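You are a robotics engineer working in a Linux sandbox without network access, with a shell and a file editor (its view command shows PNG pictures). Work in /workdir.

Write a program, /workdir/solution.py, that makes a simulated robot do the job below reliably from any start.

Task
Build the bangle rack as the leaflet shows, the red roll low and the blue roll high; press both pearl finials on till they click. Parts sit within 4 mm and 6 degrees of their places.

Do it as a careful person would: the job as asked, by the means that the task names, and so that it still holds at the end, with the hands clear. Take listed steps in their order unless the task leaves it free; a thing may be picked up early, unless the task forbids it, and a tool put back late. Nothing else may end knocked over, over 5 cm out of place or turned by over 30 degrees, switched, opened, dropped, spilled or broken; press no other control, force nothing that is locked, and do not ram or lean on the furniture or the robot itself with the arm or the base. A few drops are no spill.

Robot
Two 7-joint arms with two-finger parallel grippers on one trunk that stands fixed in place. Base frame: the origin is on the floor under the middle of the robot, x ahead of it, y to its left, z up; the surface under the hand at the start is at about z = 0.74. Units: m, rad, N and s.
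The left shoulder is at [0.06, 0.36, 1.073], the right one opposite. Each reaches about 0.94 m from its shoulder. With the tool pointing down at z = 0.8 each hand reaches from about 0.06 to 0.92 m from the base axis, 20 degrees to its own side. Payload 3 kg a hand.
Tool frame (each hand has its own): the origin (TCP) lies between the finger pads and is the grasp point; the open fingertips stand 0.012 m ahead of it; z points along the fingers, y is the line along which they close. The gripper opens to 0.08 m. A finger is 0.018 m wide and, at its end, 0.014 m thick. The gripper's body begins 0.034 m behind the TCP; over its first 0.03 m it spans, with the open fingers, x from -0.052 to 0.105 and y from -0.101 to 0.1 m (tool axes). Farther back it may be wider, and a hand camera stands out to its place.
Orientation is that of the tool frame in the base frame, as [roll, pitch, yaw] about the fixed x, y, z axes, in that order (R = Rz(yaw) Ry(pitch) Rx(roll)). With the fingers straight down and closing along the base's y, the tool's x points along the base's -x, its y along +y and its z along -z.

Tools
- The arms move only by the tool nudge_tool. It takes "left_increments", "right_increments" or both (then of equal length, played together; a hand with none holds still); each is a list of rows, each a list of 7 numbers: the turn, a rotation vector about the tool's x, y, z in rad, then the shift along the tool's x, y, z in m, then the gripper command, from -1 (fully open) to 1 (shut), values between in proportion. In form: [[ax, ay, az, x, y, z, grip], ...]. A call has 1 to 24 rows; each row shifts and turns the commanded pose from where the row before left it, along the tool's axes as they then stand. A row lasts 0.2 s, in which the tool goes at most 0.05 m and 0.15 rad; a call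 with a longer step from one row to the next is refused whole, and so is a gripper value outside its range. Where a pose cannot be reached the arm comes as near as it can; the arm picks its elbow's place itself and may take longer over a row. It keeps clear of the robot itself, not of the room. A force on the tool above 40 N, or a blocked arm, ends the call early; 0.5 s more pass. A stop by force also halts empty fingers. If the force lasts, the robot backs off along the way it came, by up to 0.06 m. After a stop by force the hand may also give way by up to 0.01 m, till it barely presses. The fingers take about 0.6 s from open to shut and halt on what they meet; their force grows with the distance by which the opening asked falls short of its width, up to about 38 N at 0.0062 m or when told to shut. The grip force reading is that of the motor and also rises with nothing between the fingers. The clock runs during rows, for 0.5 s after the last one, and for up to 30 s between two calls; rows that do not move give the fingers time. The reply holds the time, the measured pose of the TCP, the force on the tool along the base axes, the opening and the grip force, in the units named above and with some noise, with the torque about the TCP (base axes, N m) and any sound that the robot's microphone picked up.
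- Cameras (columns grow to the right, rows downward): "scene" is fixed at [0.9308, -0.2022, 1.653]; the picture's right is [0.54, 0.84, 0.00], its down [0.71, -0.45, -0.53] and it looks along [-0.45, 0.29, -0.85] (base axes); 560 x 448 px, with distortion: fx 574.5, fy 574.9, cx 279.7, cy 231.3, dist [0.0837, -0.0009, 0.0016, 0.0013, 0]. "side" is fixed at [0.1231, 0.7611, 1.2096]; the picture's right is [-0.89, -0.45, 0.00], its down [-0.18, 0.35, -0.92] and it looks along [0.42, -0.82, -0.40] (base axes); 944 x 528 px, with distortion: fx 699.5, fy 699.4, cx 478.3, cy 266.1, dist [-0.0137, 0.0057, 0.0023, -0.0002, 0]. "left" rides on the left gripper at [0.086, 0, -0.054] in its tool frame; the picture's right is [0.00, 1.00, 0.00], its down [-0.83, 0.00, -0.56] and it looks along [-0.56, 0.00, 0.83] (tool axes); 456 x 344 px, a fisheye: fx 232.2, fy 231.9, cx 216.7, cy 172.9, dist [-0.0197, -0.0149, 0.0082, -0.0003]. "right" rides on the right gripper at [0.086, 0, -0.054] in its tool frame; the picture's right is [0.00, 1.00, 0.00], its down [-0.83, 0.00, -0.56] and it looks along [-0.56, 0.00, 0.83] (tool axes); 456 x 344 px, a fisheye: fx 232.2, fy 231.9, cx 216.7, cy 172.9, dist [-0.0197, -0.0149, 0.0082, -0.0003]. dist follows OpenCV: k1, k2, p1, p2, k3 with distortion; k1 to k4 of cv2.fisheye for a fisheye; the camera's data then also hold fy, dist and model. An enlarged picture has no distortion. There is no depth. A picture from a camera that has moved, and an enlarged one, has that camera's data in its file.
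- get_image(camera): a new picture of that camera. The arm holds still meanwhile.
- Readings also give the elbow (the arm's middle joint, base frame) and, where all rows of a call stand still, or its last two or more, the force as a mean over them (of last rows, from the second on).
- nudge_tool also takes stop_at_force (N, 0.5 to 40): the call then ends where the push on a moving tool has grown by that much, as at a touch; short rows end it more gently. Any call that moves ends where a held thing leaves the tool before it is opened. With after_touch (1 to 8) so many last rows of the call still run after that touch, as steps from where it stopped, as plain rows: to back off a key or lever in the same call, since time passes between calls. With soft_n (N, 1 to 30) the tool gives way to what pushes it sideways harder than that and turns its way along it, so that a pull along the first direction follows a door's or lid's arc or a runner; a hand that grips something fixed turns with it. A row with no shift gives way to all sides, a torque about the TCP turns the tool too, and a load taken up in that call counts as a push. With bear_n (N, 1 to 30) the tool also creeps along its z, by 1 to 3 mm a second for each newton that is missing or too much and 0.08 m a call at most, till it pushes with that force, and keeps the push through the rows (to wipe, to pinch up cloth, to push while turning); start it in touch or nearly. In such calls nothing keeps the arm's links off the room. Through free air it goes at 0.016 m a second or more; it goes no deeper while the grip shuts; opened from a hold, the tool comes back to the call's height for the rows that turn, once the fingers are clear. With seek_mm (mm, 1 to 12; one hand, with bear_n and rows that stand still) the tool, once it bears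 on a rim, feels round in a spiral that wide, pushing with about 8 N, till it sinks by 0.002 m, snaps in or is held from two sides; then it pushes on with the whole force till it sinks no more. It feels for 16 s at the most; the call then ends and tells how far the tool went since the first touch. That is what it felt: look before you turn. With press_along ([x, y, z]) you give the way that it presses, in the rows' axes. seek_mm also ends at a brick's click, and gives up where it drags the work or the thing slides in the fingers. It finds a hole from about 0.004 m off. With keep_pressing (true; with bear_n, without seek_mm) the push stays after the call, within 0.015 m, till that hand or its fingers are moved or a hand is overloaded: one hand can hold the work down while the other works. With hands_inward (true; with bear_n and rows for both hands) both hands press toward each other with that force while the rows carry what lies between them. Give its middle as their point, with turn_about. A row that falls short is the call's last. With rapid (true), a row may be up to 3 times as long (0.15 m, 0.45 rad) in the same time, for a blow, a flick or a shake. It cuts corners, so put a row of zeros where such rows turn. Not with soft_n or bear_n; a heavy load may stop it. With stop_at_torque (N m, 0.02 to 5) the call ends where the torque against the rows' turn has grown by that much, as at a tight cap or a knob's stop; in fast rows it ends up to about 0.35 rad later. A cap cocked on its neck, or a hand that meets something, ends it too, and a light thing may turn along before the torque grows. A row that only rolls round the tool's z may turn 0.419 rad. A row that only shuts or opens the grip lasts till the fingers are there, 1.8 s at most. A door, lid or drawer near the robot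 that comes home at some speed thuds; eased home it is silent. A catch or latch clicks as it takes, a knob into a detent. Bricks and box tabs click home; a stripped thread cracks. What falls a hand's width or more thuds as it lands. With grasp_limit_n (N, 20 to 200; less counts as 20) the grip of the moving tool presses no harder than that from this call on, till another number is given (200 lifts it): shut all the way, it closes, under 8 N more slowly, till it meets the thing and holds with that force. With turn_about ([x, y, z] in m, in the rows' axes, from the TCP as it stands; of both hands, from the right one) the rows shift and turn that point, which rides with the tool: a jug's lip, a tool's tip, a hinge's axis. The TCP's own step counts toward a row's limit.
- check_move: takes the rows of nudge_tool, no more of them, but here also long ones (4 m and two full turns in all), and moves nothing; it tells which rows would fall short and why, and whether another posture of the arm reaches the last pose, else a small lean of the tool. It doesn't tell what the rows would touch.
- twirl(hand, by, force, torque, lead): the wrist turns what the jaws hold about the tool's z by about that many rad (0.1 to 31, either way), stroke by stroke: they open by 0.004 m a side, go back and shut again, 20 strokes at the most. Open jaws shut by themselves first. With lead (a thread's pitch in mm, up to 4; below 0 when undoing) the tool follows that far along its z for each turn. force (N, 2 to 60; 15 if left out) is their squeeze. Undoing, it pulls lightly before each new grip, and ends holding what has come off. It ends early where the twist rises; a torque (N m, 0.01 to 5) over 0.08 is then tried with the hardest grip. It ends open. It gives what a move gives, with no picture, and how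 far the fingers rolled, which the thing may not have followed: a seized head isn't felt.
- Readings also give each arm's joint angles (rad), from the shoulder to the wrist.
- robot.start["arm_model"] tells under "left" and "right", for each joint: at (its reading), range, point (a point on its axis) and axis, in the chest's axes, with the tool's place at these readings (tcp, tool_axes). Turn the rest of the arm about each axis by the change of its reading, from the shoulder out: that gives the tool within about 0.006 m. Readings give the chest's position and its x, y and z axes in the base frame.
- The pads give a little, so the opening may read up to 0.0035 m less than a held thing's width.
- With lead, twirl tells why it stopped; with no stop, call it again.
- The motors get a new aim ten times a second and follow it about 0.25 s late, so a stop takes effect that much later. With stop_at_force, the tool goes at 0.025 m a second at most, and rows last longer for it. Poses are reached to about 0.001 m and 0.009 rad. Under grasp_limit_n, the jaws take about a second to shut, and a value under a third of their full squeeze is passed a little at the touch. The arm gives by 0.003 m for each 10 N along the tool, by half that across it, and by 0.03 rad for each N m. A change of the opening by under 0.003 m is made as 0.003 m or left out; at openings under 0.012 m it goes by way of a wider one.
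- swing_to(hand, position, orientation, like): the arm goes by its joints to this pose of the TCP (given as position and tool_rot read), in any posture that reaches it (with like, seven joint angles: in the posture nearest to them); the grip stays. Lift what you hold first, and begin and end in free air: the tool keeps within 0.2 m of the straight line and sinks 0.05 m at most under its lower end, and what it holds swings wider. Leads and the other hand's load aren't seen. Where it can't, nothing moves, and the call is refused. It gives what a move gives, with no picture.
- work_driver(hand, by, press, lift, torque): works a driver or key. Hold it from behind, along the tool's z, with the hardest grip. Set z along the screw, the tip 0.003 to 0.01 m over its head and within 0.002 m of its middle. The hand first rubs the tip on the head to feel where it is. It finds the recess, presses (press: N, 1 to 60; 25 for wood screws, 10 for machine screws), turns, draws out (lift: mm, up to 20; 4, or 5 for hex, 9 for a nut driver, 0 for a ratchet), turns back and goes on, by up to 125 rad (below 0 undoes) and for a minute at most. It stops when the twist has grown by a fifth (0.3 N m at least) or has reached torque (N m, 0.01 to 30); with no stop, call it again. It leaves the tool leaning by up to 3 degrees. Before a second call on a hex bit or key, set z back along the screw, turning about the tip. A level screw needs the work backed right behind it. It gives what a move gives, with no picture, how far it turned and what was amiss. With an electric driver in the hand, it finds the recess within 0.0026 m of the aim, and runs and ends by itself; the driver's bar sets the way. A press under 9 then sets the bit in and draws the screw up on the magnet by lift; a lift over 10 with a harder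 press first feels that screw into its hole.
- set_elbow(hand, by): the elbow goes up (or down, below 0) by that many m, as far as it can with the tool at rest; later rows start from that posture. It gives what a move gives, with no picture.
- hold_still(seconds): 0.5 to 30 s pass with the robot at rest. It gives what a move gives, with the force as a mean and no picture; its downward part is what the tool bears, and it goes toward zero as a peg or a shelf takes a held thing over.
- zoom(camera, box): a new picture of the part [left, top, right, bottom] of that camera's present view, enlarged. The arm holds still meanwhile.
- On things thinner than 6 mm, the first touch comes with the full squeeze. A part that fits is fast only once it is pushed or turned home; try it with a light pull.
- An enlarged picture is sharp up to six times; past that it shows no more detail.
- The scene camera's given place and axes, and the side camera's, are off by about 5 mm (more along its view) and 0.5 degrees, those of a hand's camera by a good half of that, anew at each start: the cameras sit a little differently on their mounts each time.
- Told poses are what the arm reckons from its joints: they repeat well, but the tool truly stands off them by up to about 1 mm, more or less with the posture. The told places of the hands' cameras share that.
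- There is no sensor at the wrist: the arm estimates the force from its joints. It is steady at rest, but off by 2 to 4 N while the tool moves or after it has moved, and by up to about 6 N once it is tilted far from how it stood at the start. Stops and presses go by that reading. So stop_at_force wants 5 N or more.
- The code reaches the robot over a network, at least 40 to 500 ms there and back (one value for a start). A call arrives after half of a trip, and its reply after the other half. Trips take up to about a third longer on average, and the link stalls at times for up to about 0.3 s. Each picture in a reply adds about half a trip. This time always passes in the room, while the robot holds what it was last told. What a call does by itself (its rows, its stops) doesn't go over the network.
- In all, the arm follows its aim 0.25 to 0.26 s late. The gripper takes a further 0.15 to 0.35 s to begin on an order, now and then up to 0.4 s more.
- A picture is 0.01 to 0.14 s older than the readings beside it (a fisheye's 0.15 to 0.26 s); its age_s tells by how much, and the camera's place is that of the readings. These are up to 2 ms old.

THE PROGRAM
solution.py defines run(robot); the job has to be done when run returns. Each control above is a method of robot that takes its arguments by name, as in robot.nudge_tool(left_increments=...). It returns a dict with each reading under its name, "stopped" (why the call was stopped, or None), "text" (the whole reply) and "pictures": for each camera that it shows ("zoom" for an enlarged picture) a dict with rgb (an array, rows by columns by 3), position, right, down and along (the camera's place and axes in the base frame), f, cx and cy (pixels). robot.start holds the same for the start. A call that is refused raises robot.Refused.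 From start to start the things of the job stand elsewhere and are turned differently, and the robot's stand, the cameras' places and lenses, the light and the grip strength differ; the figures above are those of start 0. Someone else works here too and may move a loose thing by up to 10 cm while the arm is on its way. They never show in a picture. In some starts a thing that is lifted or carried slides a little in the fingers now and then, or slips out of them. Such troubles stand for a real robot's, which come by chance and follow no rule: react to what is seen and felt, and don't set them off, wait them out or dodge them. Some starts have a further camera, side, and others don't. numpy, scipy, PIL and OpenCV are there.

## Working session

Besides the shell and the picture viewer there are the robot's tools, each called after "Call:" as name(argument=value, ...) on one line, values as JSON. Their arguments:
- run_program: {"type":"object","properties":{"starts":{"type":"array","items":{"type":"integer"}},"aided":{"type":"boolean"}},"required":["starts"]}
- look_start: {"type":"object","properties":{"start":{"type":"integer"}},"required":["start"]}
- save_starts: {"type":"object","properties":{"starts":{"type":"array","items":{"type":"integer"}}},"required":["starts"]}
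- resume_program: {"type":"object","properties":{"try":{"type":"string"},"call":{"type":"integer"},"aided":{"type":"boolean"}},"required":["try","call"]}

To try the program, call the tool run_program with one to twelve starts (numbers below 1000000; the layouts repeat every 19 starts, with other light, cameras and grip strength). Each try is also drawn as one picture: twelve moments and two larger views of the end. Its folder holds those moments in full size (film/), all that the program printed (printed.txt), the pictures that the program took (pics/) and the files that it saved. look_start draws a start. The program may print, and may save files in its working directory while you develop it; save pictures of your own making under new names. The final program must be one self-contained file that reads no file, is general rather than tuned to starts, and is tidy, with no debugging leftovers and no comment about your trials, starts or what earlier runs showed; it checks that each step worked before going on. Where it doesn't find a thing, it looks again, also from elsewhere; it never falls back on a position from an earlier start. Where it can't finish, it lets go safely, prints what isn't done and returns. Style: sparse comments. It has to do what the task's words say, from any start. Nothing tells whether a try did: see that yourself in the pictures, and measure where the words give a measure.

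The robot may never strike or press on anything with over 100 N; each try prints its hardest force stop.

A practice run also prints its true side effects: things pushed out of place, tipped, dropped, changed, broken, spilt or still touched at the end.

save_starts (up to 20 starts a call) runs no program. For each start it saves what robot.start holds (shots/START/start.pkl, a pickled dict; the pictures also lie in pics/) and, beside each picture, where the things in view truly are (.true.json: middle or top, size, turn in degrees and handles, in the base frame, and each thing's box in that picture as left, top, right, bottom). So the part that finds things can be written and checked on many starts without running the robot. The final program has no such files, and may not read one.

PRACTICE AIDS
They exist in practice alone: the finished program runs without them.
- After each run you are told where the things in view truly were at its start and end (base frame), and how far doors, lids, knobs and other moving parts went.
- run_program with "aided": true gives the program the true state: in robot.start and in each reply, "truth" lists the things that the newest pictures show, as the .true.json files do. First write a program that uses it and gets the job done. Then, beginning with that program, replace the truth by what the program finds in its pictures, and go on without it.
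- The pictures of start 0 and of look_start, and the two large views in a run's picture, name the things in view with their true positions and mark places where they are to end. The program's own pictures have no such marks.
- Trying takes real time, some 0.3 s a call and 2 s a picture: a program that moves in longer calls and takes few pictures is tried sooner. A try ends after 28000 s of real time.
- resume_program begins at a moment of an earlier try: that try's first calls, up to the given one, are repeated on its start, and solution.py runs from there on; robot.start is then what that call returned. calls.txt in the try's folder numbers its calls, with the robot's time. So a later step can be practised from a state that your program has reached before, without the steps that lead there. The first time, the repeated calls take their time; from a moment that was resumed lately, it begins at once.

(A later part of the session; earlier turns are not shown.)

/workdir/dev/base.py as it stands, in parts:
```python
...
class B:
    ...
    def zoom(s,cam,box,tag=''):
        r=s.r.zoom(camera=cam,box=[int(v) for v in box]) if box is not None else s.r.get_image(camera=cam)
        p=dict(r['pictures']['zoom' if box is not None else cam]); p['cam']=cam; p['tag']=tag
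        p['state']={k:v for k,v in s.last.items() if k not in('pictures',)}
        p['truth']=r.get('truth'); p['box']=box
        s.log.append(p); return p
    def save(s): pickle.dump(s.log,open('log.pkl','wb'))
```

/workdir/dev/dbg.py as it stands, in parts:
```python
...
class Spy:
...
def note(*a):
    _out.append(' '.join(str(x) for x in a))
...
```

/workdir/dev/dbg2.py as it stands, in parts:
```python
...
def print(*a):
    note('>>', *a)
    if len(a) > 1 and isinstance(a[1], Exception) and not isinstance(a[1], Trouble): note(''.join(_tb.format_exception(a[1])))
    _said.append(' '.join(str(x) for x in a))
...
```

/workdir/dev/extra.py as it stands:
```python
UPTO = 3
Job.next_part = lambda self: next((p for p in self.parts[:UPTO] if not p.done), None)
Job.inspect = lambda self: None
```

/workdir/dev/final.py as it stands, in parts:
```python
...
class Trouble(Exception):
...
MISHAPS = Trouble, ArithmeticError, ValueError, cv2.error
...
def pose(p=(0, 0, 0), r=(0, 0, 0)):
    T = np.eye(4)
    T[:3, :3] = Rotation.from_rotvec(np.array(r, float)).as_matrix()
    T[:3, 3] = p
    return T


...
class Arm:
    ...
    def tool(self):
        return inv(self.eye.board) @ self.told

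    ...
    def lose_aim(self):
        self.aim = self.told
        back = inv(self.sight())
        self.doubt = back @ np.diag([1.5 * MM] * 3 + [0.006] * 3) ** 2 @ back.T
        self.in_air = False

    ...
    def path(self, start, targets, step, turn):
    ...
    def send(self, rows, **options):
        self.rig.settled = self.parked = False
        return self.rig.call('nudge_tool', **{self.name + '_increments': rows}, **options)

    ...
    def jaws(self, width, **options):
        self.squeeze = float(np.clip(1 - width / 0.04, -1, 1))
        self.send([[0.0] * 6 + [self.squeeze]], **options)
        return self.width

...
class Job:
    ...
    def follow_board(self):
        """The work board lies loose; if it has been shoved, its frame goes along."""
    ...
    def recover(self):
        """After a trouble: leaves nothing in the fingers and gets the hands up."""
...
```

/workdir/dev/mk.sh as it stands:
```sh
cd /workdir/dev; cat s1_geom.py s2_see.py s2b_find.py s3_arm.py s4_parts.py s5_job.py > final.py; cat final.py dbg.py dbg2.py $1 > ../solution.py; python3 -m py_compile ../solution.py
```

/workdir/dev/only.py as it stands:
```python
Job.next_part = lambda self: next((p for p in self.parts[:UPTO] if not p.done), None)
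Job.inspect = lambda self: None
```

```bash
cd /workdir/dev; cat > res.py <<'EOF'
_spy_init = Spy.__init__
def _spy_init2(self, robot):
    _spy_init(self, robot)
    if 'scene' not in self.start.get('pictures', {}):
        start = dict(self.start); pics = {}; truth = {}
        for c in ('scene', 'left', 'right'):
            r = robot.get_image(camera=c); pics[c] = r['pictures'][c]
            if c == 'scene': self.truth = r.get('truth')
        start.update(robot.hold_still(seconds=0.5)); start['pictures'] = pics
        if 'arm_model' not in start: note('no arm model', list(start))
        self.start = start
Spy.__init__ = _spy_init2
EOF
printf 'UPTO = 3\n' > extra.py; cat only.py res.py >> extra.py; sh mk.sh extra.py; sed -n '/^def rim_edges/,/^def gripper/p' s1_geom.py | sed -n '5,200p'; sed -n '/^class Arm/,$p' s3_arm.py
```

```text
def notch(x, half, top, floor, bevel=2):
    return [(x + half + bevel, top), (x + half, top - np.sign(top - floor) * bevel), (x + half, floor),
            (x - half, floor), (x - half, top - np.sign(top - floor) * bevel), (x - half - bevel, top)]


PLINTH = Shape(rim_edges(0, 0, 70, 100, 22) + rim_edges(0, 75, 25.5, 4.5, 22) + rim_edges(0, -75, 25.5, 4.5, 22),
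               Boxes.of((-70, 70, -100, 100, 0, 22)))
BOARD = Shape(rim_edges(0, 0, 140, 280, 0), Boxes.of((-140, 140, -280, 280, -12, 0)), step=8)
END = Shape(plate_edges([(-23, 0), (23, 0), (25, 2), (25, 18), (70, 18), (70, 133)]
                        + notch(42, 5.6, 133, 118) + [(20, 133), (20, 113)]
                        + notch(0, 2.5, 113, 99) + [(-20, 113), (-20, 93)]
                        + notch(-42, 5.6, 93, 78) + [(-56, 93), (-60, 89), (-60, 18), (-25, 18), (-25, 2)], 4),
            Boxes.of((-25, 25, -4, 4, 0, 20), (-60, 70, -4, 4, 18, 78), (-60, -47.6, -4, 4, 76, 93),
                     (-36.4, 70, -4, 4, 76, 93), (-20, 70, -4, 4, 91, 99), (-20, -2.5, -4, 4, 97, 113),
                     (2.5, 70, -4, 4, 97, 113), (20, 70, -4, 4, 111, 118), (20, 36.4, -4, 4, 116, 133),
                     (47.6, 70, -4, 4, 116, 133), (57.5, 62.5, -2.5, 2.5, 131, 141)))
RAIL = Shape(plate_edges([(-95, 0)] + notch(-75, 4.5, 0, 14)[::-1] + notch(75, 4.5, 0, 14)[::-1]
                         + [(95, 0), (95, 28), (-95, 28)], 2),
             Boxes.of((-95, 95, -2, 2, 14, 28), (-70.5, 70.5, -2, 2, 0, 16), (-95, -79.5, -2, 2, 0, 16),
                      (79.5, 95, -2, 2, 0, 16)))
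ROLL, PEARL = Roll(), Pearl()
FIXTURES = Boxes.of(*[span for s in (1, -1) for span in (
    (5, 75, s * 154.5, s * 166.5, 0, 18), (5, 75, s * 133.5, s * 145.5, 0, 18),
    (-120.5, -112.5, s * 28, s * 52, 0, 12), (-107.5, -99.5, s * 28, s * 52, 0, 12),
    *[(x - 5, x + 5, s * (y - 3), s * (y + 3), 0, 7) for x in (-30, 70) for y in (222, 248)],
    *[(x - 3.5, x + 3.5, s * (y - 3.5), s * (y + 3.5), 0, 14)
      for x, y in ((-74.5, 85), (74.5, 85), (-55, 104.5), (55, 104.5))],
    (-97, -93, s * 148, s * 152, 0, 5))])
LEAFLET = Boxes.of((-4, 30, -220, 220, -5, 335)).at(pose(r=(0, 0.62, 0))) + Boxes.of((0, 200, -215, 215, 0, 4))
ROOM = Boxes.of((-600, 600, -900, 900, -60, TABLE / MM), (-600, 600, -900, WALL_Y / MM, -60, 900))


def gripper(width, camera=True):
class Arm:
    def __init__(self, rig, name, side):
        self.rig, self.name, self.side = rig, name, side
        self.eye = Eye(name, rig.state['pictures'][name])
        self.aim, self.doubt, self.in_air = None, None, False
        self.lose_aim()
        self.camera_in_tool = inv(self.told) @ told_pose(self.eye.first)
        self.chain = Chain(rig.state['arm_model'][name], frame(rig.state['chest axes'], rig.state['chest position']))
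        self.rest = hand_pose((0.42, 0.38 * side, BOARD_HEIGHT + 0.33))
        self.spine_at_rest = self.chain.spine(self.chain.solve(self.rest))
        self.squeeze = -1.0
        self.parked = self.calibrated = False

    def read(self, what):
        return self.rig.state[self.name + '_' + what]

    @property
    def told(self):
        T = np.eye(4)
        T[:3, :3], T[:3, 3] = Rotation.from_euler('xyz', self.read('tool_rot')).as_matrix(), self.read('position')
        return T

    @property
    def tool(self):
        return inv(self.eye.board) @ self.told

    @property
    def goal(self):
        return inv(self.eye.board) @ self.aim

    @property
    def width(self):
        return self.read('width')

    @property
    def force(self):
        return np.array(self.read('contact_force'))

    def sight(self):
        """How an error of the whole commanded path shows at the tool."""
        H = np.eye(6)
        H[:3, 3:] = np.cross(np.eye(3), self.aim[:3, 3]).T
        return H

    def lose_aim(self):
        self.aim = self.told
        back = inv(self.sight())
        self.doubt = back @ np.diag([1.5 * MM] * 3 + [0.006] * 3) ** 2 @ back.T
        self.in_air = False

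    def correct_aim(self):
        """The robot does not tell its commanded pose, so it is filtered from the readings at rest."""
        if not self.in_air or self.astray():
            return
        self.in_air = False
        H = self.sight()
        off = np.concatenate([self.told[:3, 3] - self.aim[:3, 3], turn_of(self.told @ inv(self.aim))])
        gain = self.doubt @ H.T @ inv(H @ self.doubt @ H.T + np.diag([0.5 * MM] * 3 + [0.004] * 3) ** 2)
        self.aim = pose6(gain @ off) @ self.aim
        self.doubt = self.doubt - gain @ H @ self.doubt + np.diag([0.05 * MM] * 3 + [1e-4] * 3) ** 2

    def camera_at(self, T):
        return T @ self.camera_in_tool @ self.eye.mount

    def viewpoint(self, target, yaw, elevation, distance, aside=0.0):
        """The hand's pose from which its camera looks along yaw and down at the target."""
        ray = np.array([np.cos(yaw) * np.cos(elevation), np.sin(yaw) * np.cos(elevation), -np.sin(elevation)])
        T = hand_pose((0, 0, 0), yaw + aside, (0, max(elevation - 1.05, 0) + min(elevation - 0.7, 0)))
        return pose(target - distance * ray - self.camera_at(T)[:3, 3]) @ T

    def look(self, points=None, least=60):
        if points is None:
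            return self.rig.picture(self.eye)
        return self.rig.close_up(self.eye, self.camera_at(self.tool), points, least)

    def coordinates(self, T):
        """Place, yaw and lean of a pose, with the yaw counted within the wrist's range."""
        M = T @ inv(DOWN)
        q = Rotation.from_matrix(M[:3, :3]).as_quat()
        yaw = 2 * np.arctan2(q[2], q[3])
        lean = turn_of(placed(0, 0, 0, -yaw) @ M)[:2]
        middle = self.easy_yaw(T[:3, 3])
        return np.array([*T[:3, 3], middle + wrap(yaw - middle), *lean])

    def easy_yaw(self, p):
        out = p - apply(inv(self.eye.board), self.chain.points[0])
        return np.arctan2(out[1], out[0]) - 0.8 * self.side

    def twist(self, T):
        return abs(self.coordinates(T)[3] - self.easy_yaw(T[:3, 3]))

    def path(self, start, targets, step, turn):
        poses = []
        a = self.coordinates(start)
        for target in targets:
            b = self.coordinates(target)
            n = int(max(1, np.ceil(norm(b[:3] - a[:3]) / step), np.ceil(norm(b[3:] - a[3:]) / turn)))
            poses += [hand_pose(c[:3], c[3], c[4:]) for c in np.linspace(a, b, n + 1)[1:]]
            a = b
        return poses

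    def rows(self, poses):
        steps = [inv(a) @ b for a, b in zip([self.goal] + poses, poses)]
        return [[float(v) for v in (*turn_of(s), *s[:3, 3], self.squeeze)] for s in steps]

    def posture(self, T):
        return self.chain.solve(self.eye.board @ T)

    def easy_way(self, targets):
        """Whether the wrist can follow these poses without the elbow having to swing out."""
        poses = self.path(self.goal, targets, 0.1, 0.2)
        if tilt_of(poses).max() < 0.3:
            return True
        joints = [self.posture(T) for T in poses]
        return all(q is not None and q[5] > 0.2 for q in joints) and (np.abs(np.diff(joints, axis=0)) < 0.7).all()

    def swing(self, T):
        """By the joints to a pose high over the work, which also brings the elbow back up."""
        q, aim = self.posture(T), self.eye.board @ T
        if q is None:
            return self.go(T)
        self.rig.settled = self.parked = False
        try:
            reply = self.rig.call('swing_to', hand=self.name, position=aim[:3, 3].tolist(), like=q.tolist(),
                                  orientation=Rotation.from_matrix(aim[:3, :3]).as_euler('xyz').tolist())
        except Trouble:
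            return self.go(T)
        self.lose_aim()
        if reply['stopped']:
            raise Trouble('the %s arm was stopped: %s' % (self.name, reply['stopped']))

    def send(self, rows, **options):
        self.rig.settled = self.parked = False
        return self.rig.call('nudge_tool', **{self.name + '_increments': rows}, **options)

    def move(self, *targets, step=0.035, turn=0.14, **options):
        """Through the targets; gives the reason if the move was stopped."""
        poses = self.path(self.goal, targets, step, turn)
        for i in range(0, len(poses), 24):
            part = poses[i:i + 24]
            reply = self.send(self.rows(part), **options)
            self.in_air = False
            if reply['stopped']:
                self.stopped_on([self.aim] + [self.eye.board @ T for T in part], reply['stopped'])
                return reply['stopped']
            self.aim = self.eye.board @ part[-1]
        return None

    def stopped_on(self, poses, reason):
        line = poses[-1][:3, 3] - poses[0][:3, 3]
        straight = norm(turn_of(inv(poses[0]) @ poses[-1])) < 0.02 and norm(line) > MM
        if straight and "row's line" in reason:
            line = unit(line)
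            self.aim = pose(line * (line @ (self.told[:3, 3] - self.aim[:3, 3]))) @ self.aim
            self.doubt[:3, :3] += np.outer(line, line) * MM ** 2
            if not self.astray():
                return
        self.lose_aim()

    def astray(self):
        off = inv(self.aim) @ self.told
        return norm(off[:3, 3]) > 3 * MM or norm(turn_of(off)) > 0.025

    def go(self, *targets, **options):
        """A move through free air that has to arrive."""
        for _ in range(3):
            stop = self.move(*targets, **options)
            if stop:
                raise Trouble('the %s hand was stopped: %s' % (self.name, stop))
            self.in_air = True
            if self.astray():
                self.rig.settle()
            if not self.astray():
                return
            self.lose_aim()
            targets = targets[-1:]
        raise OutOfReach('the %s hand does not reach its aim' % self.name)

    def push(self, T, force):
        """Slowly toward a pose; tells whether a force stopped the hand."""
        return self.move(T, step=2.5 * MM, stop_at_force=force) is not None

    def touch(self, T, force):
        """As push, but since the force reading drifts, a stop counts only once a further push gains nothing."""
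        for _ in range(4):
            before = self.told[:3, 3]
            if not self.push(T, force):
                return False
            if norm(self.told[:3, 3] - before) < 1.5 * MM:
                break
        return True

    def jaws(self, width, **options):
        self.squeeze = float(np.clip(1 - width / 0.04, -1, 1))
        self.send([[0.0] * 6 + [self.squeeze]], **options)
        return self.width

    def seek(self, force, radius):
        """Presses down and feels round for the hole."""
        self.send([[0.0] * 6 + [self.squeeze]] * 2, bear_n=force, seek_mm=radius / MM,
                  press_along=(-self.tool[2, :3]).tolist())
        self.lose_aim()

    def rise(self, height=HIGH):
        height = max(height, HIGH + 0.06 * (tilt_of(self.goal) > 0.9))
        if self.goal[2, 3] < height - 5 * MM:
            self.go(raised(self.goal, height - self.goal[2, 3]))

    def swing_over(self, T, height=HIGH):
        self.rise(height)
        above = raised(T, max(0, max(height, HIGH + 0.06 * (tilt_of(T) > 0.9)) - T[2, 3]))
        self.swing(above)
        if above[2, 3] > T[2, 3]:
            self.go(T)

    def park(self):
        if not self.parked:
            self.rise()
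            self.swing(inv(self.eye.board) @ self.rest)
            self.parked = True

    def calibrate(self):
        """Finds the camera's mount and the board's place from several sides of the plinth."""
        views = []
        for x, y, z, yaw, lean in ((0, 0.06, 0.2, 0, 0), (0, -0.06, 0.2, 0, 0), (-0.03, 0, 0.21, -3.0, 0),
                                   (-0.03, 0, 0.2, -1.5, 0), (0, 0.1, 0.21, -1.5, -0.5)):
            self.go(hand_pose((x, y * self.side, z), yaw * self.side, (0, lean)))
            if not views:
                grid = np.arange(-0.05, 0.05, 0.002)
                score, shift = match_board(self.look(), grid, grid, np.radians([-3, 0, 3]))
                if score < 0.5:
                    raise Trouble('the plinth is not where it was seen')
                self.eye.board = self.eye.board @ shift
            views.append(self.look(PLINTH.points * [1.15, 1.1, 1]))
        self.fit_mount(views, 0.01, 9 * MM)
        self.jaws(0)
        spot = hand_pose((0, 0, PLINTH_TOP + TIP), -PI / 2 * self.side)
        self.go(raised(spot, 0.19), raised(spot, 0.03))
        if not self.touch(raised(spot, -0.025), 6):
            raise Trouble('the %s hand does not feel the plinth' % self.name)
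        self.rig.settle()
        rise = pose((0, 0, self.tool[2, 3] - spot[2, 3] + 0.3 * MM * max(0.0, self.force[2])))
        self.go(raised(spot, 0.19))
        self.eye.board = self.eye.board @ rise
        self.eye.mount = inv(self.camera_in_tool) @ inv(rise) @ self.camera_in_tool @ self.eye.mount
        self.fit_mount(views, 0.02 * MM, 2 * MM)
        self.calibrated = True

    def fit_mount(self, views, height_doubt, reach):
        board = self.eye.board
        now = np.concatenate([np.zeros(6), self.eye.mount[:3, 3], turn_of(self.eye.mount)])
        terms = [(v, PLINTH, lambda x, C=inv(v.told) @ board: inv(pose6(x[6:])) @ C @ pose6(x[:6]), Boxes())
                 for v in views]
        sigma = [0.01, 0.01, height_doubt, 0.0007, 0.0007, 0.03] + [0.004] * 3 + [0.007] * 3
        fit = Fit(terms, sigma, reaches_from(reach), now)
        if fit.share < 0.6:
            raise Trouble('the %s camera does not make out the plinth' % self.name)
        self.eye.board, self.eye.mount = board @ pose6(fit.x[:6]), pose6(fit.x[6:])
```

Call:
resume_program(try="runs/039_start40013", call=201, aided=true)

```text
start 40013: the program ran to its end; ended at 387 s after 74 calls; force stops 0; side effects: none; picture: runs/041_start40013/film.png
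truly, at the start (base frame, m): rack end middle [0.533, 0.19, 0.822], turned -90.0 degrees; rack end middle [0.523, -0.11, 0.822], turned 90.0 degrees; tie rail middle [0.378, 0.04, 0.766], turned -90.0 degrees; bangle roll middle [0.421, 0.317, 0.767], turned -5.0 degrees; bangle roll middle [0.382, -0.181, 0.767], turned 115.0 degrees; pearl finial middle [0.653, 0.193, 0.748], turned 116.0 degrees; pearl finial middle [0.424, 0.226, 0.76], turned 80.0 degrees; bangle rack leaflet middle [0.759, -0.032, 0.873], turned -89.0 degrees; rack plinth middle [0.488, 0.04, 0.763], turned -90.0 degrees; grey work board middle [0.488, 0.04, 0.755], turned -90.0 degrees
truly, at the end (base frame, m): rack end middle [0.493, 0.115, 0.826], turned -90.0 degrees; rack end middle [0.493, -0.035, 0.826], turned -90.0 degrees; tie rail middle [0.395, 0.033, 0.762], turned -90.0 degrees; bangle roll middle [0.421, 0.317, 0.767], turned -5.0 degrees; bangle roll middle [0.382, -0.181, 0.767], turned 115.0 degrees; pearl finial middle [0.653, 0.193, 0.748], turned 116.0 degrees; pearl finial middle [0.424, 0.226, 0.76], turned 80.0 degrees
trouble: the left camera does not make out the plinth | trouble: the left camera does not make out the plinth | trouble: the left camera does not make out the plinth | stopped: gave up after 3 tries | not done: left end, right end, tie rail, red roll, blue roll, finial,
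```

```bash
cd /workdir/dev; cat > stress.py <<'EOF'
_carry = Job.carry
_S = dict(n=0, rng=None, building=False, stuck=0)
_put = Job.put_in
def _put2(self, headroom):
    _S['building'] = True
    try: return _put(self, headroom)
    finally: _S['building'] = False
Job.put_in = _put2
def _carry2(self, arm, part, T, vias):
    if _S['rng'] is None:
        _S['rng'] = np.random.default_rng(int(abs(self.rig.robot.start['left_position'][0] * 1e4 + self.rig.robot.start['right_position'][1] * 1e5)) + SEED)
    k = self.parts.index(part)
    if _S['building'] and k in KINDS and _S.setdefault(k, 0) < NDROP:
        _S[k] += 1
        f = _S['rng'].uniform(*globals().get('FRANGE', (0.15, 1.0)))
        go = arm.go
        def partial(*targets, **o):
            poses = arm.path(arm.goal, targets, 0.025, 0.12)
            arm.go = go
            n = max(1, int(round(len(poses) * f)))
            if n > 4: go(*poses[:n - 4], **o); poses = poses[n - 4:]; n = 4
            poses = poses[:n + 2]
            rows = arm.rows(poses)
            hold = arm.squeeze
            for r in rows[max(0, n - 2):]: r[6] = float(1 - (arm.width + 0.005) / 0.04)
            rows += [[0.0] * 6 + [rows[-1][6]]] * 2
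            arm.send(rows); arm.lose_aim(); arm.jaws((1 - hold) * 0.04)
            raise Trouble('FORCED DROP %s f%.2f at %s' % (part.name, f, np.round(arm.tool[:3, 3] * 1e3)))
        arm.go = partial
    return _carry(self, arm, part, T, vias)
Job.carry = _carry2
def _attempt(self, step, tries):
    count, first = 0, True
    while count < tries:
        try:
            if not first:
                self.recover()
                self.follow_board()
            first = False
            return step()
        except MISHAPS as trouble:
            print('trouble:', trouble)
            count = 1 if 'FORCED' in str(trouble) else count + 1
    raise Trouble('gave up after %d tries' % tries)
Job.attempt = _attempt
_sg = Spy.__getattr__
def _sg2(self, name):
    if self.n > 1400: self.n -= 1000
    return _sg(self, name)
Spy.__getattr__ = _sg2
_states = []
_loc = Job.locate
def _loc2(self, part):
    _loc(self, part)
    _states.append(dict(n=self.rig.robot.n, k=self.parts.index(part), poses=[None if p.pose is None else p.pose.copy() for p in self.parts], done=[p.done for p in self.parts], leaflet=(self.leaflet.frames, self.leaflet.halves), board=self.arms[0].eye.board.copy()))
    _pickle.dump(dict(states=_states, start={k: v for k, v in self.rig.robot.start.items() if k != 'truth'}), open('states.pkl', 'wb'))
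Job.locate = _loc2
_pr = _print
def _print(s): _pr('drops %s; %s' % ({k: v for k, v in _S.items() if isinstance(k, int)}, ' | '.join(x[9:50] for x in _said if 'FORCED' not in x)[-300:]))
EOF
printf 'UPTO, KINDS, NDROP, SEED = 3, [2], 5, 1\n' > extra.py; cat only.py stress.py >> extra.py; sh mk.sh extra.py
```

```text
(no output)
```

Call:
run_program(starts=[40013,2009,2021,2023,2016,2022,2008,2020], aided=true)

```text
start 40013: the program ran to its end; ended at 460 s after 317 calls; force stops 0; side effects: none; picture: runs/042_start40013/film.png
truly, at the start (base frame, m): rack end middle [0.533, 0.19, 0.822], turned -90.0 degrees; rack end middle [0.523, -0.11, 0.822], turned 90.0 degrees; tie rail middle [0.378, 0.04, 0.766], turned -90.0 degrees; bangle roll middle [0.421, 0.317, 0.767], turned -5.0 degrees; bangle roll middle [0.382, -0.181, 0.767], turned 115.0 degrees; pearl finial middle [0.653, 0.193, 0.748], turned 116.0 degrees; pearl finial middle [0.424, 0.226, 0.76], turned 80.0 degrees; bangle rack leaflet middle [0.759, -0.032, 0.873], turned -89.0 degrees; rack plinth middle [0.488, 0.04, 0.763], turned -90.0 degrees; grey work board middle [0.488, 0.04, 0.755], turned -90.0 degrees
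truly, at the end (base frame, m): rack end middle [0.493, 0.115, 0.826], turned -90.0 degrees; rack end middle [0.493, -0.035, 0.826], turned -90.0 degrees; tie rail middle [0.405, 0.039, 0.761], turned -90.0 degrees; bangle roll middle [0.421, 0.317, 0.767], turned -5.0 degrees; bangle roll middle [0.382, -0.181, 0.767], turned 115.0 degrees; pearl finial middle [0.653, 0.193, 0.748], turned 116.0 degrees; pearl finial middle [0.424, 0.226, 0.76], turned 80.0 degrees
drops {2: 1}; there is no room to take the tie rail | there is no room to take the tie rail | there is no room to take the tie rail | there is no room to take the tie rail | there is no room to take the tie rail | gave up after 6 tries |  tie rail, red roll, blue roll, finial, f

start 2009: the program ran to its end; ended at 760 s after 401 calls; force stops 0; side effects: none; picture: runs/042_start2009/film.png
truly, at the start (base frame, m): rack end middle [0.583, 0.09, 0.822], turned -90.0 degrees; rack end middle [0.573, -0.21, 0.822], turned 90.0 degrees; tie rail middle [0.428, -0.06, 0.766], turned -90.0 degrees; bangle roll middle [0.436, 0.142, 0.767], turned -177.0 degrees; bangle roll middle [0.528, -0.354, 0.765], turned 82.0 degrees; pearl finial middle [0.403, 0.004, 0.76], turned 177.0 degrees; pearl finial middle [0.422, -0.18, 0.76], turned -72.0 degrees; rack plinth middle [0.538, -0.06, 0.763], turned -90.0 degrees; grey work board middle [0.538, -0.06, 0.755], turned -90.0 degrees; bangle rack leaflet middle [0.855, -0.056, 0.873], turned -106.0 degrees
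truly, at the end (base frame, m): rack end middle [0.543, 0.015, 0.826], turned -90.0 degrees; rack end middle [0.543, -0.135, 0.826], turned -90.0 degrees; tie rail middle [0.583, -0.047, 0.887], turned 90.0 degrees; bangle roll middle [0.436, 0.139, 0.767], turned -177.0 degrees; bangle roll middle [0.531, -0.355, 0.765], turned 82.0 degrees; pearl finial middle [0.403, 0.004, 0.76], turned 177.0 degrees; pearl finial middle [0.422, -0.18, 0.76], turned -72.0 degrees
drops {2: 2}; there is no room to take the tie rail | there is no room to take the tie rail | there is no room to take the tie rail | there is no room to take the tie rail | there is no room to take the tie rail | gave up after 6 tries |  tie rail, red roll, blue roll, finial, f

start 2021: the program ran to its end; ended at 527 s after 327 calls; force stops 0; side effects: none; picture: runs/042_start2021/film.png
truly, at the start (base frame, m): rack end middle [0.533, 0.19, 0.822], turned -90.0 degrees; rack end middle [0.523, -0.11, 0.822], turned 90.0 degrees; tie rail middle [0.378, 0.04, 0.766], turned -90.0 degrees; bangle roll middle [0.433, 0.398, 0.756], turned -109.0 degrees; bangle roll middle [0.424, -0.206, 0.77], turned -161.0 degrees; pearl finial middle [0.364, -0.113, 0.76], turned 97.0 degrees; pearl finial middle [0.612, -0.136, 0.76], turned -108.0 degrees; rack plinth middle [0.488, 0.04, 0.763], turned -90.0 degrees; grey work board middle [0.488, 0.04, 0.755], turned -90.0 degrees; bangle rack leaflet middle [0.781, 0.081, 0.873], turned -88.0 degrees
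truly, at the end (base frame, m): rack end middle [0.493, 0.115, 0.826], turned -90.0 degrees; rack end middle [0.493, -0.035, 0.826], turned -90.0 degrees; tie rail middle [0.392, 0.041, 0.763], turned -90.0 degrees; bangle roll middle [0.434, 0.398, 0.756], turned -109.0 degrees; bangle roll middle [0.424, -0.206, 0.77], turned -161.0 degrees; pearl finial middle [0.364, -0.113, 0.76], turned 97.0 degrees; pearl finial middle [0.612, -0.136, 0.76], turned -108.0 degrees
drops {2: 1}; there is no room to take the tie rail | there is no room to take the tie rail | there is no room to take the tie rail | there is no room to take the tie rail | there is no room to take the tie rail | gave up after 6 tries |  tie rail, red roll, blue roll, finial, f

start 2023: the program ran to its end; ended at 493 s after 325 calls; force stops 1, the hardest at 40 N; side effects: none; picture: runs/042_start2023/film.png
truly, at the start (base frame, m): rack end middle [0.583, 0.19, 0.822], turned -90.0 degrees; rack end middle [0.573, -0.11, 0.822], turned 90.0 degrees; tie rail middle [0.428, 0.04, 0.766], turned -90.0 degrees; bangle roll middle [0.626, 0.418, 0.755], turned -61.0 degrees; bangle roll middle [0.649, 0.036, 0.767], turned -88.0 degrees; pearl finial middle [0.407, -0.092, 0.76], turned -138.0 degrees; pearl finial middle [0.531, -0.177, 0.76], turned 15.0 degrees; rack plinth middle [0.538, 0.04, 0.763], turned -90.0 degrees; grey work board middle [0.538, 0.04, 0.755], turned -90.0 degrees
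truly, at the end (base frame, m): rack end middle [0.543, 0.115, 0.826], turned -90.0 degrees; rack end middle [0.543, -0.035, 0.826], turned -90.0 degrees; tie rail middle [0.39, 0.034, 0.751], turned -95.0 degrees; bangle roll middle [0.626, 0.418, 0.755], turned -61.0 degrees; bangle roll middle [0.649, 0.036, 0.767], turned -88.0 degrees; pearl finial middle [0.407, -0.092, 0.76], turned -138.0 degrees; pearl finial middle [0.531, -0.177, 0.76], turned 15.0 degrees
drops {2: 1}; there is no room to take the tie rail | there is no room to take the tie rail | there is no room to take the tie rail | there is no room to take the tie rail | there is no room to take the tie rail | gave up after 6 tries |  tie rail, red roll, blue roll, finial, f

start 2016: the program ran to its end; ended at 470 s after 321 calls; force stops 0; side effects: none; picture: runs/042_start2016/film.png
truly, at the start (base frame, m): rack end middle [0.533, 0.14, 0.822], turned -90.0 degrees; rack end middle [0.523, -0.16, 0.822], turned 90.0 degrees; tie rail middle [0.378, -0.01, 0.766], turned -90.0 degrees; bangle roll middle [0.553, 0.396, 0.755], turned -16.0 degrees; bangle roll middle [0.377, -0.235, 0.767], turned 56.0 degrees; pearl finial middle [0.323, 0.052, 0.748], turned -142.0 degrees; pearl finial middle [0.513, -0.304, 0.748], turned 60.0 degrees; rack plinth middle [0.488, -0.01, 0.763], turned -90.0 degrees; grey work board middle [0.488, -0.01, 0.755], turned -90.0 degrees; bangle rack leaflet middle [0.801, -0.043, 0.873], turned -97.0 degrees
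truly, at the end (base frame, m): rack end middle [0.493, 0.065, 0.826], turned -90.0 degrees; rack end middle [0.493, -0.085, 0.826], turned -90.0 degrees; tie rail middle [0.444, -0.01, 0.834], turned -90.0 degrees; bangle roll middle [0.553, 0.396, 0.755], turned -16.0 degrees; bangle roll middle [0.377, -0.235, 0.767], turned 56.0 degrees; pearl finial middle [0.323, 0.052, 0.748], turned -142.0 degrees; pearl finial middle [0.513, -0.304, 0.748], turned 60.0 degrees
drops {2: 1}; there is no room to take the tie rail | there is no room to take the tie rail | there is no room to take the tie rail | there is no room to take the tie rail | there is no room to take the tie rail | gave up after 6 tries |  tie rail, red roll, blue roll, finial, f

start 2022: the program ran to its end; ended at 436 s after 288 calls; force stops 0; side effects: none; picture: runs/042_start2022/film.png
truly, at the start (base frame, m): rack end middle [0.683, 0.09, 0.822], turned -90.0 degrees; rack end middle [0.673, -0.21, 0.822], turned 90.0 degrees; tie rail middle [0.528, -0.06, 0.766], turned -90.0 degrees; bangle roll middle [0.517, 0.37, 0.755], turned -153.0 degrees; bangle roll middle [0.523, -0.324, 0.767], turned 76.0 degrees; pearl finial middle [0.5, -0.044, 0.76], turned 39.0 degrees; pearl finial middle [0.765, -0.252, 0.76], turned 128.0 degrees; rack plinth middle [0.638, -0.06, 0.763], turned -90.0 degrees; grey work board middle [0.638, -0.06, 0.755], turned -90.0 degrees; bangle rack leaflet middle [0.944, -0.045, 0.873], turned -78.0 degrees
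truly, at the end (base frame, m): rack end middle [0.643, 0.015, 0.826], turned -90.0 degrees; rack end middle [0.643, -0.135, 0.826], turned -90.0 degrees; tie rail middle [0.638, -0.06, 0.855], turned -90.0 degrees; bangle roll middle [0.517, 0.37, 0.755], turned -153.0 degrees; bangle roll middle [0.526, -0.325, 0.767], turned 76.0 degrees; pearl finial middle [0.5, -0.044, 0.76], turned 39.0 degrees; pearl finial middle [0.765, -0.252, 0.76], turned 128.0 degrees
drops {2: 3};  red roll, blue roll, finial, finial

start 2008: the program ran to its end; ended at 612 s after 383 calls; force stops 0; side effects: none; picture: runs/042_start2008/film.png
truly, at the start (base frame, m): rack end middle [0.633, 0.09, 0.822], turned -90.0 degrees; rack end middle [0.623, -0.21, 0.822], turned 90.0 degrees; tie rail middle [0.478, -0.06, 0.766], turned -90.0 degrees; bangle roll middle [0.573, 0.136, 0.767], turned 167.0 degrees; bangle roll middle [0.532, -0.26, 0.767], turned -169.0 degrees; pearl finial middle [0.706, -0.032, 0.76], turned 39.0 degrees; pearl finial middle [0.655, -0.337, 0.76], turned 154.0 degrees; rack plinth middle [0.588, -0.06, 0.763], turned -90.0 degrees; grey work board middle [0.588, -0.06, 0.755], turned -90.0 degrees
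truly, at the end (base frame, m): rack end middle [0.593, 0.015, 0.826], turned -90.0 degrees; rack end middle [0.593, -0.134, 0.826], turned -90.0 degrees; tie rail middle [0.464, -0.06, 0.763], turned -90.0 degrees; bangle roll middle [0.573, 0.136, 0.767], turned 167.0 degrees; bangle roll middle [0.532, -0.26, 0.767], turned -169.0 degrees; pearl finial middle [0.706, -0.032, 0.76], turned 39.0 degrees; pearl finial middle [0.655, -0.337, 0.76], turned 154.0 degrees
drops {2: 1}; there is no room to take the tie rail | there is no room to take the tie rail | there is no room to take the tie rail | there is no room to take the tie rail | there is no room to take the tie rail | gave up after 6 tries |  tie rail, red roll, blue roll, finial, f

start 2020: the program ran to its end; ended at 393 s after 258 calls; force stops 0; side effects: none; picture: runs/042_start2020/film.png
truly, at the start (base frame, m): rack end middle [0.633, 0.19, 0.822], turned -90.0 degrees; rack end middle [0.623, -0.11, 0.822], turned 90.0 degrees; tie rail middle [0.478, 0.04, 0.766], turned -90.0 degrees; bangle roll middle [0.509, 0.25, 0.767], turned 97.0 degrees; bangle roll middle [0.614, -0.235, 0.767], turned -105.0 degrees; pearl finial middle [0.459, 0.278, 0.76], turned 4.0 degrees; pearl finial middle [0.424, -0.214, 0.748], turned 51.0 degrees; rack plinth middle [0.588, 0.04, 0.763], turned -90.0 degrees; grey work board middle [0.588, 0.04, 0.755], turned -90.0 degrees; bangle rack leaflet middle [0.877, -0.069, 0.873], turned -101.0 degrees
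truly, at the end (base frame, m): rack end middle [0.593, 0.115, 0.826], turned -90.0 degrees; rack end middle [0.593, -0.035, 0.826], turned -90.0 degrees; tie rail middle [0.588, 0.04, 0.855], turned -90.0 degrees; bangle roll middle [0.516, 0.251, 0.767], turned 97.0 degrees; bangle roll middle [0.617, -0.236, 0.767], turned -105.0 degrees; pearl finial middle [0.459, 0.278, 0.76], turned 4.0 degrees; pearl finial middle [0.424, -0.214, 0.748], turned 51.0 degrees
drops {2: 1}; the right hand was stopped: stopped in ro |  red roll, blue roll, finial, finial
```

```bash
cd /workdir; for s in 40013 2009 2021 2023 2016 2022 2008 2020; do echo == $s; sed -n '/FORCED/,$p' runs/042_start$s/notes.txt | grep -E "FORCED|study|take tie|stopped|bring|>> trouble" | grep -v "no room" | awk '{k=$0; sub(/^#[0-9]+ t[0-9]+ /,"",k); print k}' | cut -c1-150 | head -9; done; python3 - <<'EOF'
from PIL import Image
import glob
S=Image.new('RGB',(1500,800))
for i,s in enumerate([40013,2009,2021,2023,2016,2008]):
    fs=sorted(glob.glob(f'/workdir/runs/042_start{s}/pics/*zoom.png'))
    m=Image.open(fs[-2]).convert('RGB'); m.thumbnail((500,400)); S.paste(m,(i%3*500,i//3*400))
S.save('/workdir/dev/v.png')
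EOF
```

```text
== 40013
>> trouble: FORCED DROP tie rail f0.70 at [  0. -11. 164.]
study True tie rail L47 sh 0.76 est [-82.9  -1.3   9.9] err [ 0.1 -0.3  0.9] yaw -90.0 tilt 122 off 149.4
study True tie rail L49 sh 0.75 est [-82.6  -1.3   9.3] err [ 0.4 -0.3  0.3] yaw -90.0 tilt 122 off 149.7
study True tie rail L52 sh 0.74 est [-82.7  -1.   10.1] err [ 0.3 -0.   1.1] yaw -90.0 tilt 122 off 149.2
study True tie rail L54 sh 0.75 est [-83.1  -1.1  10.4] err [-0.1 -0.1  1.4] yaw -90.0 tilt 122 off 149.3
study True tie rail L57 sh 0.75 est [-82.5  -1.1   9.8] err [ 0.5 -0.1  0.8] yaw -90.0 tilt 122 off 149.3
study True tie rail L59 sh 0.71 est [-83.1  -1.2  10.3] err [-0.1 -0.2  1.3] yaw -90.0 tilt 122 off 149.4
study True tie rail L62 sh 0.76 est [-82.6  -1.1  10.1] err [ 0.4 -0.1  1.1] yaw -90.0 tilt 122 off 149.1
study True tie rail L64 sh 0.68 est [-82.8  -1.2  10.1] err [ 0.2 -0.2  1.1] yaw -90.0 tilt 122 off 149.4
== 2009
>> trouble: FORCED DROP tie rail f0.94 at [  1.  12. 154.]
study True tie rail L50 sh 0.48 est [-29.5   0.5  99.9] err [-0.5 -0.5  2.9] yaw -90.0 tilt 0 off 31.7 cpu6.1
#235 take tie rail right c0.53 hand [-29.2 -11.5 101.9   1.6   0.1  -0. ] w0.020 to [0. 0.] t0
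>> trouble: FORCED DROP tie rail f0.84 at [ -0. -12. 153.]
study True tie rail L57 sh 0.68 est [ -1.8  -0.4 115.3] err [-0.8 -0.4  1.3] yaw -90.0 tilt 41 off 38.4 cpu5.9
#266 take tie rail left c8.75 hand [ -9.8  -0.4 122.4  -1.6   0.8   0. ] w0.044 to [ 87. 368.] t90
bring [ 87.1 367.6 -10. ] [-1532.  -410.   410.]
study True tie rail L63 sh 0.79 est [ 81.  379.2  -9.5] err [-0.   0.2  0.5] yaw -150.0 tilt 90 off 456.8
#301 take tie rail left c6.53 hand [ 81.  379.1   3.7   0.5   0.    0.4] w0.044 to [40. 12.] t20
== 2021
>> trouble: FORCED DROP tie rail f0.15 at [-110.  -12.  140.]
study True tie rail L47 sh 0.61 est [-97.8   0.8   8.3] err [-1.8 -0.2 -2.7] yaw -90.0 tilt 132 off 149.2
study True tie rail L49 sh 0.60 est [-96.1   0.6  10.6] err [-0.1 -0.4 -0.4] yaw -90.0 tilt 132 off 144.5
study True tie rail L52 sh 0.73 est [-96.1   0.4  11.1] err [-0.1 -0.6  0.1] yaw -90.0 tilt 132 off 144.1
study True tie rail L54 sh 0.71 est [-97.6   0.9   8.6] err [-1.6 -0.1 -2.4] yaw -90.0 tilt 132 off 148.9 cpu2.1
study True tie rail L57 sh 0.59 est [-96.    0.4  11. ] err [-0.  -0.6  0. ] yaw -90.0 tilt 132 off 144.2 cpu2.2
study True tie rail L59 sh 0.68 est [-97.7   0.9   8.1] err [-1.7 -0.1 -2.9] yaw -90.0 tilt 132 off 149.2 cpu2.2
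study True tie rail L62 sh 0.65 est [-96.1   0.4  10.9] err [-0.1 -0.6 -0.1] yaw -90.0 tilt 132 off 144.3
study True tie rail L64 sh 0.72 est [-97.7   0.7   9. ] err [-1.7 -0.3 -2. ] yaw -90.0 tilt 132 off 148.2 cpu2.1
== 2023
>> trouble: FORCED DROP tie rail f0.39 at [-88. -13. 164.]
study True tie rail L47 sh 0.81 est [-147.4   -6.7   -0.8] err [ 0.6 -0.7  0.2] yaw -95.0 tilt 113 off 212.3
study True tie rail L49 sh 0.78 est [-147.5   -7.1   -0.2] err [ 0.5 -1.1  0.8] yaw -95.0 tilt 113 off 211.9 cpu1.9
study True tie rail L52 sh 0.80 est [-147.3   -6.6   -0.3] err [ 0.7 -0.6  0.7] yaw -95.0 tilt 113 off 211.9 cpu2.0
study True tie rail L54 sh 0.79 est [-147.2   -6.7   -0.8] err [ 0.8 -0.7  0.2] yaw -95.0 tilt 113 off 212.1 cpu2.0
study True tie rail L57 sh 0.79 est [-147.6   -6.7   -0.4] err [ 0.4 -0.7  0.6] yaw -95.0 tilt 113 off 212.1 cpu2.0
study True tie rail L59 sh 0.77 est [-147.5   -7.    -0.3] err [ 0.5 -1.   0.7] yaw -95.0 tilt 113 off 212.0 cpu2.1
study True tie rail L62 sh 0.79 est [-147.4   -6.8   -0.6] err [ 0.6 -0.8  0.4] yaw -95.0 tilt 113 off 212.1 cpu2.1
study True tie rail L64 sh 0.78 est [-147.5   -6.8   -0.4] err [ 0.5 -0.8  0.6] yaw -95.0 tilt 113 off 212.0 cpu2.1
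== 2016
>> trouble: FORCED DROP tie rail f0.80 at [  1.  13. 153.]
study True tie rail L48 sh 0.79 est [-43.5   0.4  82.3] err [0.5 0.4 0.3] yaw -90.0 tilt 0 off 68.2
study True tie rail L50 sh 0.78 est [-43.5   0.3  82.5] err [0.5 0.3 0.5] yaw -90.0 tilt 0 off 68.0
study True tie rail L53 sh 0.79 est [-43.4   0.2  82.4] err [0.6 0.2 0.4] yaw -90.0 tilt 0 off 68.1
study True tie rail L55 sh 0.80 est [-43.6   0.3  82.5] err [0.4 0.3 0.5] yaw -90.0 tilt 0 off 68.0
study True tie rail L58 sh 0.79 est [-43.5   0.1  82.5] err [0.5 0.1 0.5] yaw -90.0 tilt 0 off 68.1
study True tie rail L60 sh 0.79 est [-43.4   0.   82.5] err [0.6 0.  0.5] yaw -90.0 tilt 0 off 67.9
study True tie rail L63 sh 0.80 est [-43.7   0.4  82.5] err [0.3 0.4 0.5] yaw -90.0 tilt 0 off 68.2
study True tie rail L65 sh 0.79 est [-43.6   0.4  82.3] err [0.4 0.4 0.3] yaw -90.0 tilt 0 off 68.1
== 2022
>> trouble: FORCED DROP tie rail f0.16 at [-110.  -12.  140.]
study True tie rail L48 sh 0.81 est [-109.8    0.3   13.8] err [ 0.2 -0.7 -0.2] yaw -90.0 tilt 0 off 141.6
#221 take tie rail right c0.62 hand [-109.8  -11.7   15.8    1.6   -0.     0. ] w0.020 to [0. 0.] t0
>> trouble: FORCED DROP tie rail f0.99 at [ -0. -12. 153.]
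study True tie rail L55 sh 0.82 est [  1.6   0.9 110.9] err [-0.4 -0.1  0.9] yaw -89.0 tilt 5 off 17.2 cpu3.4
#254 take tie rail left c0.52 hand [  1.4  13.1 111.8  -1.5   0.   -0.1] w0.020 to [0. 0.] t0
>> trouble: FORCED DROP tie rail f0.85 at [ -0.  11. 157.]
study True tie rail L62 sh 0.82 est [ -0.3   0.4 103.4] err [-0.3  0.4  0.4] yaw -90.0 tilt 0 off 0.9
== 2008
>> trouble: FORCED DROP tie rail f0.43 at [-66.  13. 161.]
study False tie rail L46 sh 0.77 est [-123.7    2.2   -6.6] err [  0.3   2.2 -17.6] yaw -90.0 tilt 132 off 172.1
study False tie rail L49 sh 0.00 est [-122.1   -0.3    8.9] err [ 1.9 -0.3 -2.1] yaw -90.0 tilt 132 off 162.4 cpu4.0
study True tie rail L52 sh 0.00 est [-122.3   -1.7   -4.1] err [  1.7  -1.7 -15.1] yaw -90.0 tilt 132 off 168.5 cpu3.9
study False tie rail L52 sh 0.00 est [-122.3   -1.7   -4.1] err [  1.7  -1.7 -15.1] yaw -90.0 tilt 132 off 168.5
study True tie rail L57 sh 0.00 est [-121.1  -16.9   -5.1] err [  2.9 -16.9 -16.1] yaw -90.0 tilt 132 off 169.1 cpu7.1
study False tie rail L58 sh 0.91 est [-121.1  -16.9   -5.1] err [  2.9 -16.9 -16.1] yaw -90.0 tilt 132 off 169.1
study True tie rail L62 sh 0.00 est [-121.3   -7.2   -3.6] err [  2.7  -7.2 -14.6] yaw -90.0 tilt 132 off 167.5 cpu5.0
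study False tie rail L62 sh 0.00 est [-121.3   -7.2   -3.6] err [  2.7  -7.2 -14.6] yaw -90.0 tilt 132 off 167.5
== 2020
>> trouble: FORCED DROP tie rail f0.99 at [  0. -12. 152.]
study True tie rail L54 sh 0.79 est [ -0.6  -0.5 103.4] err [-0.6 -0.5  0.4] yaw -90.0 tilt 0 off 1.3
```

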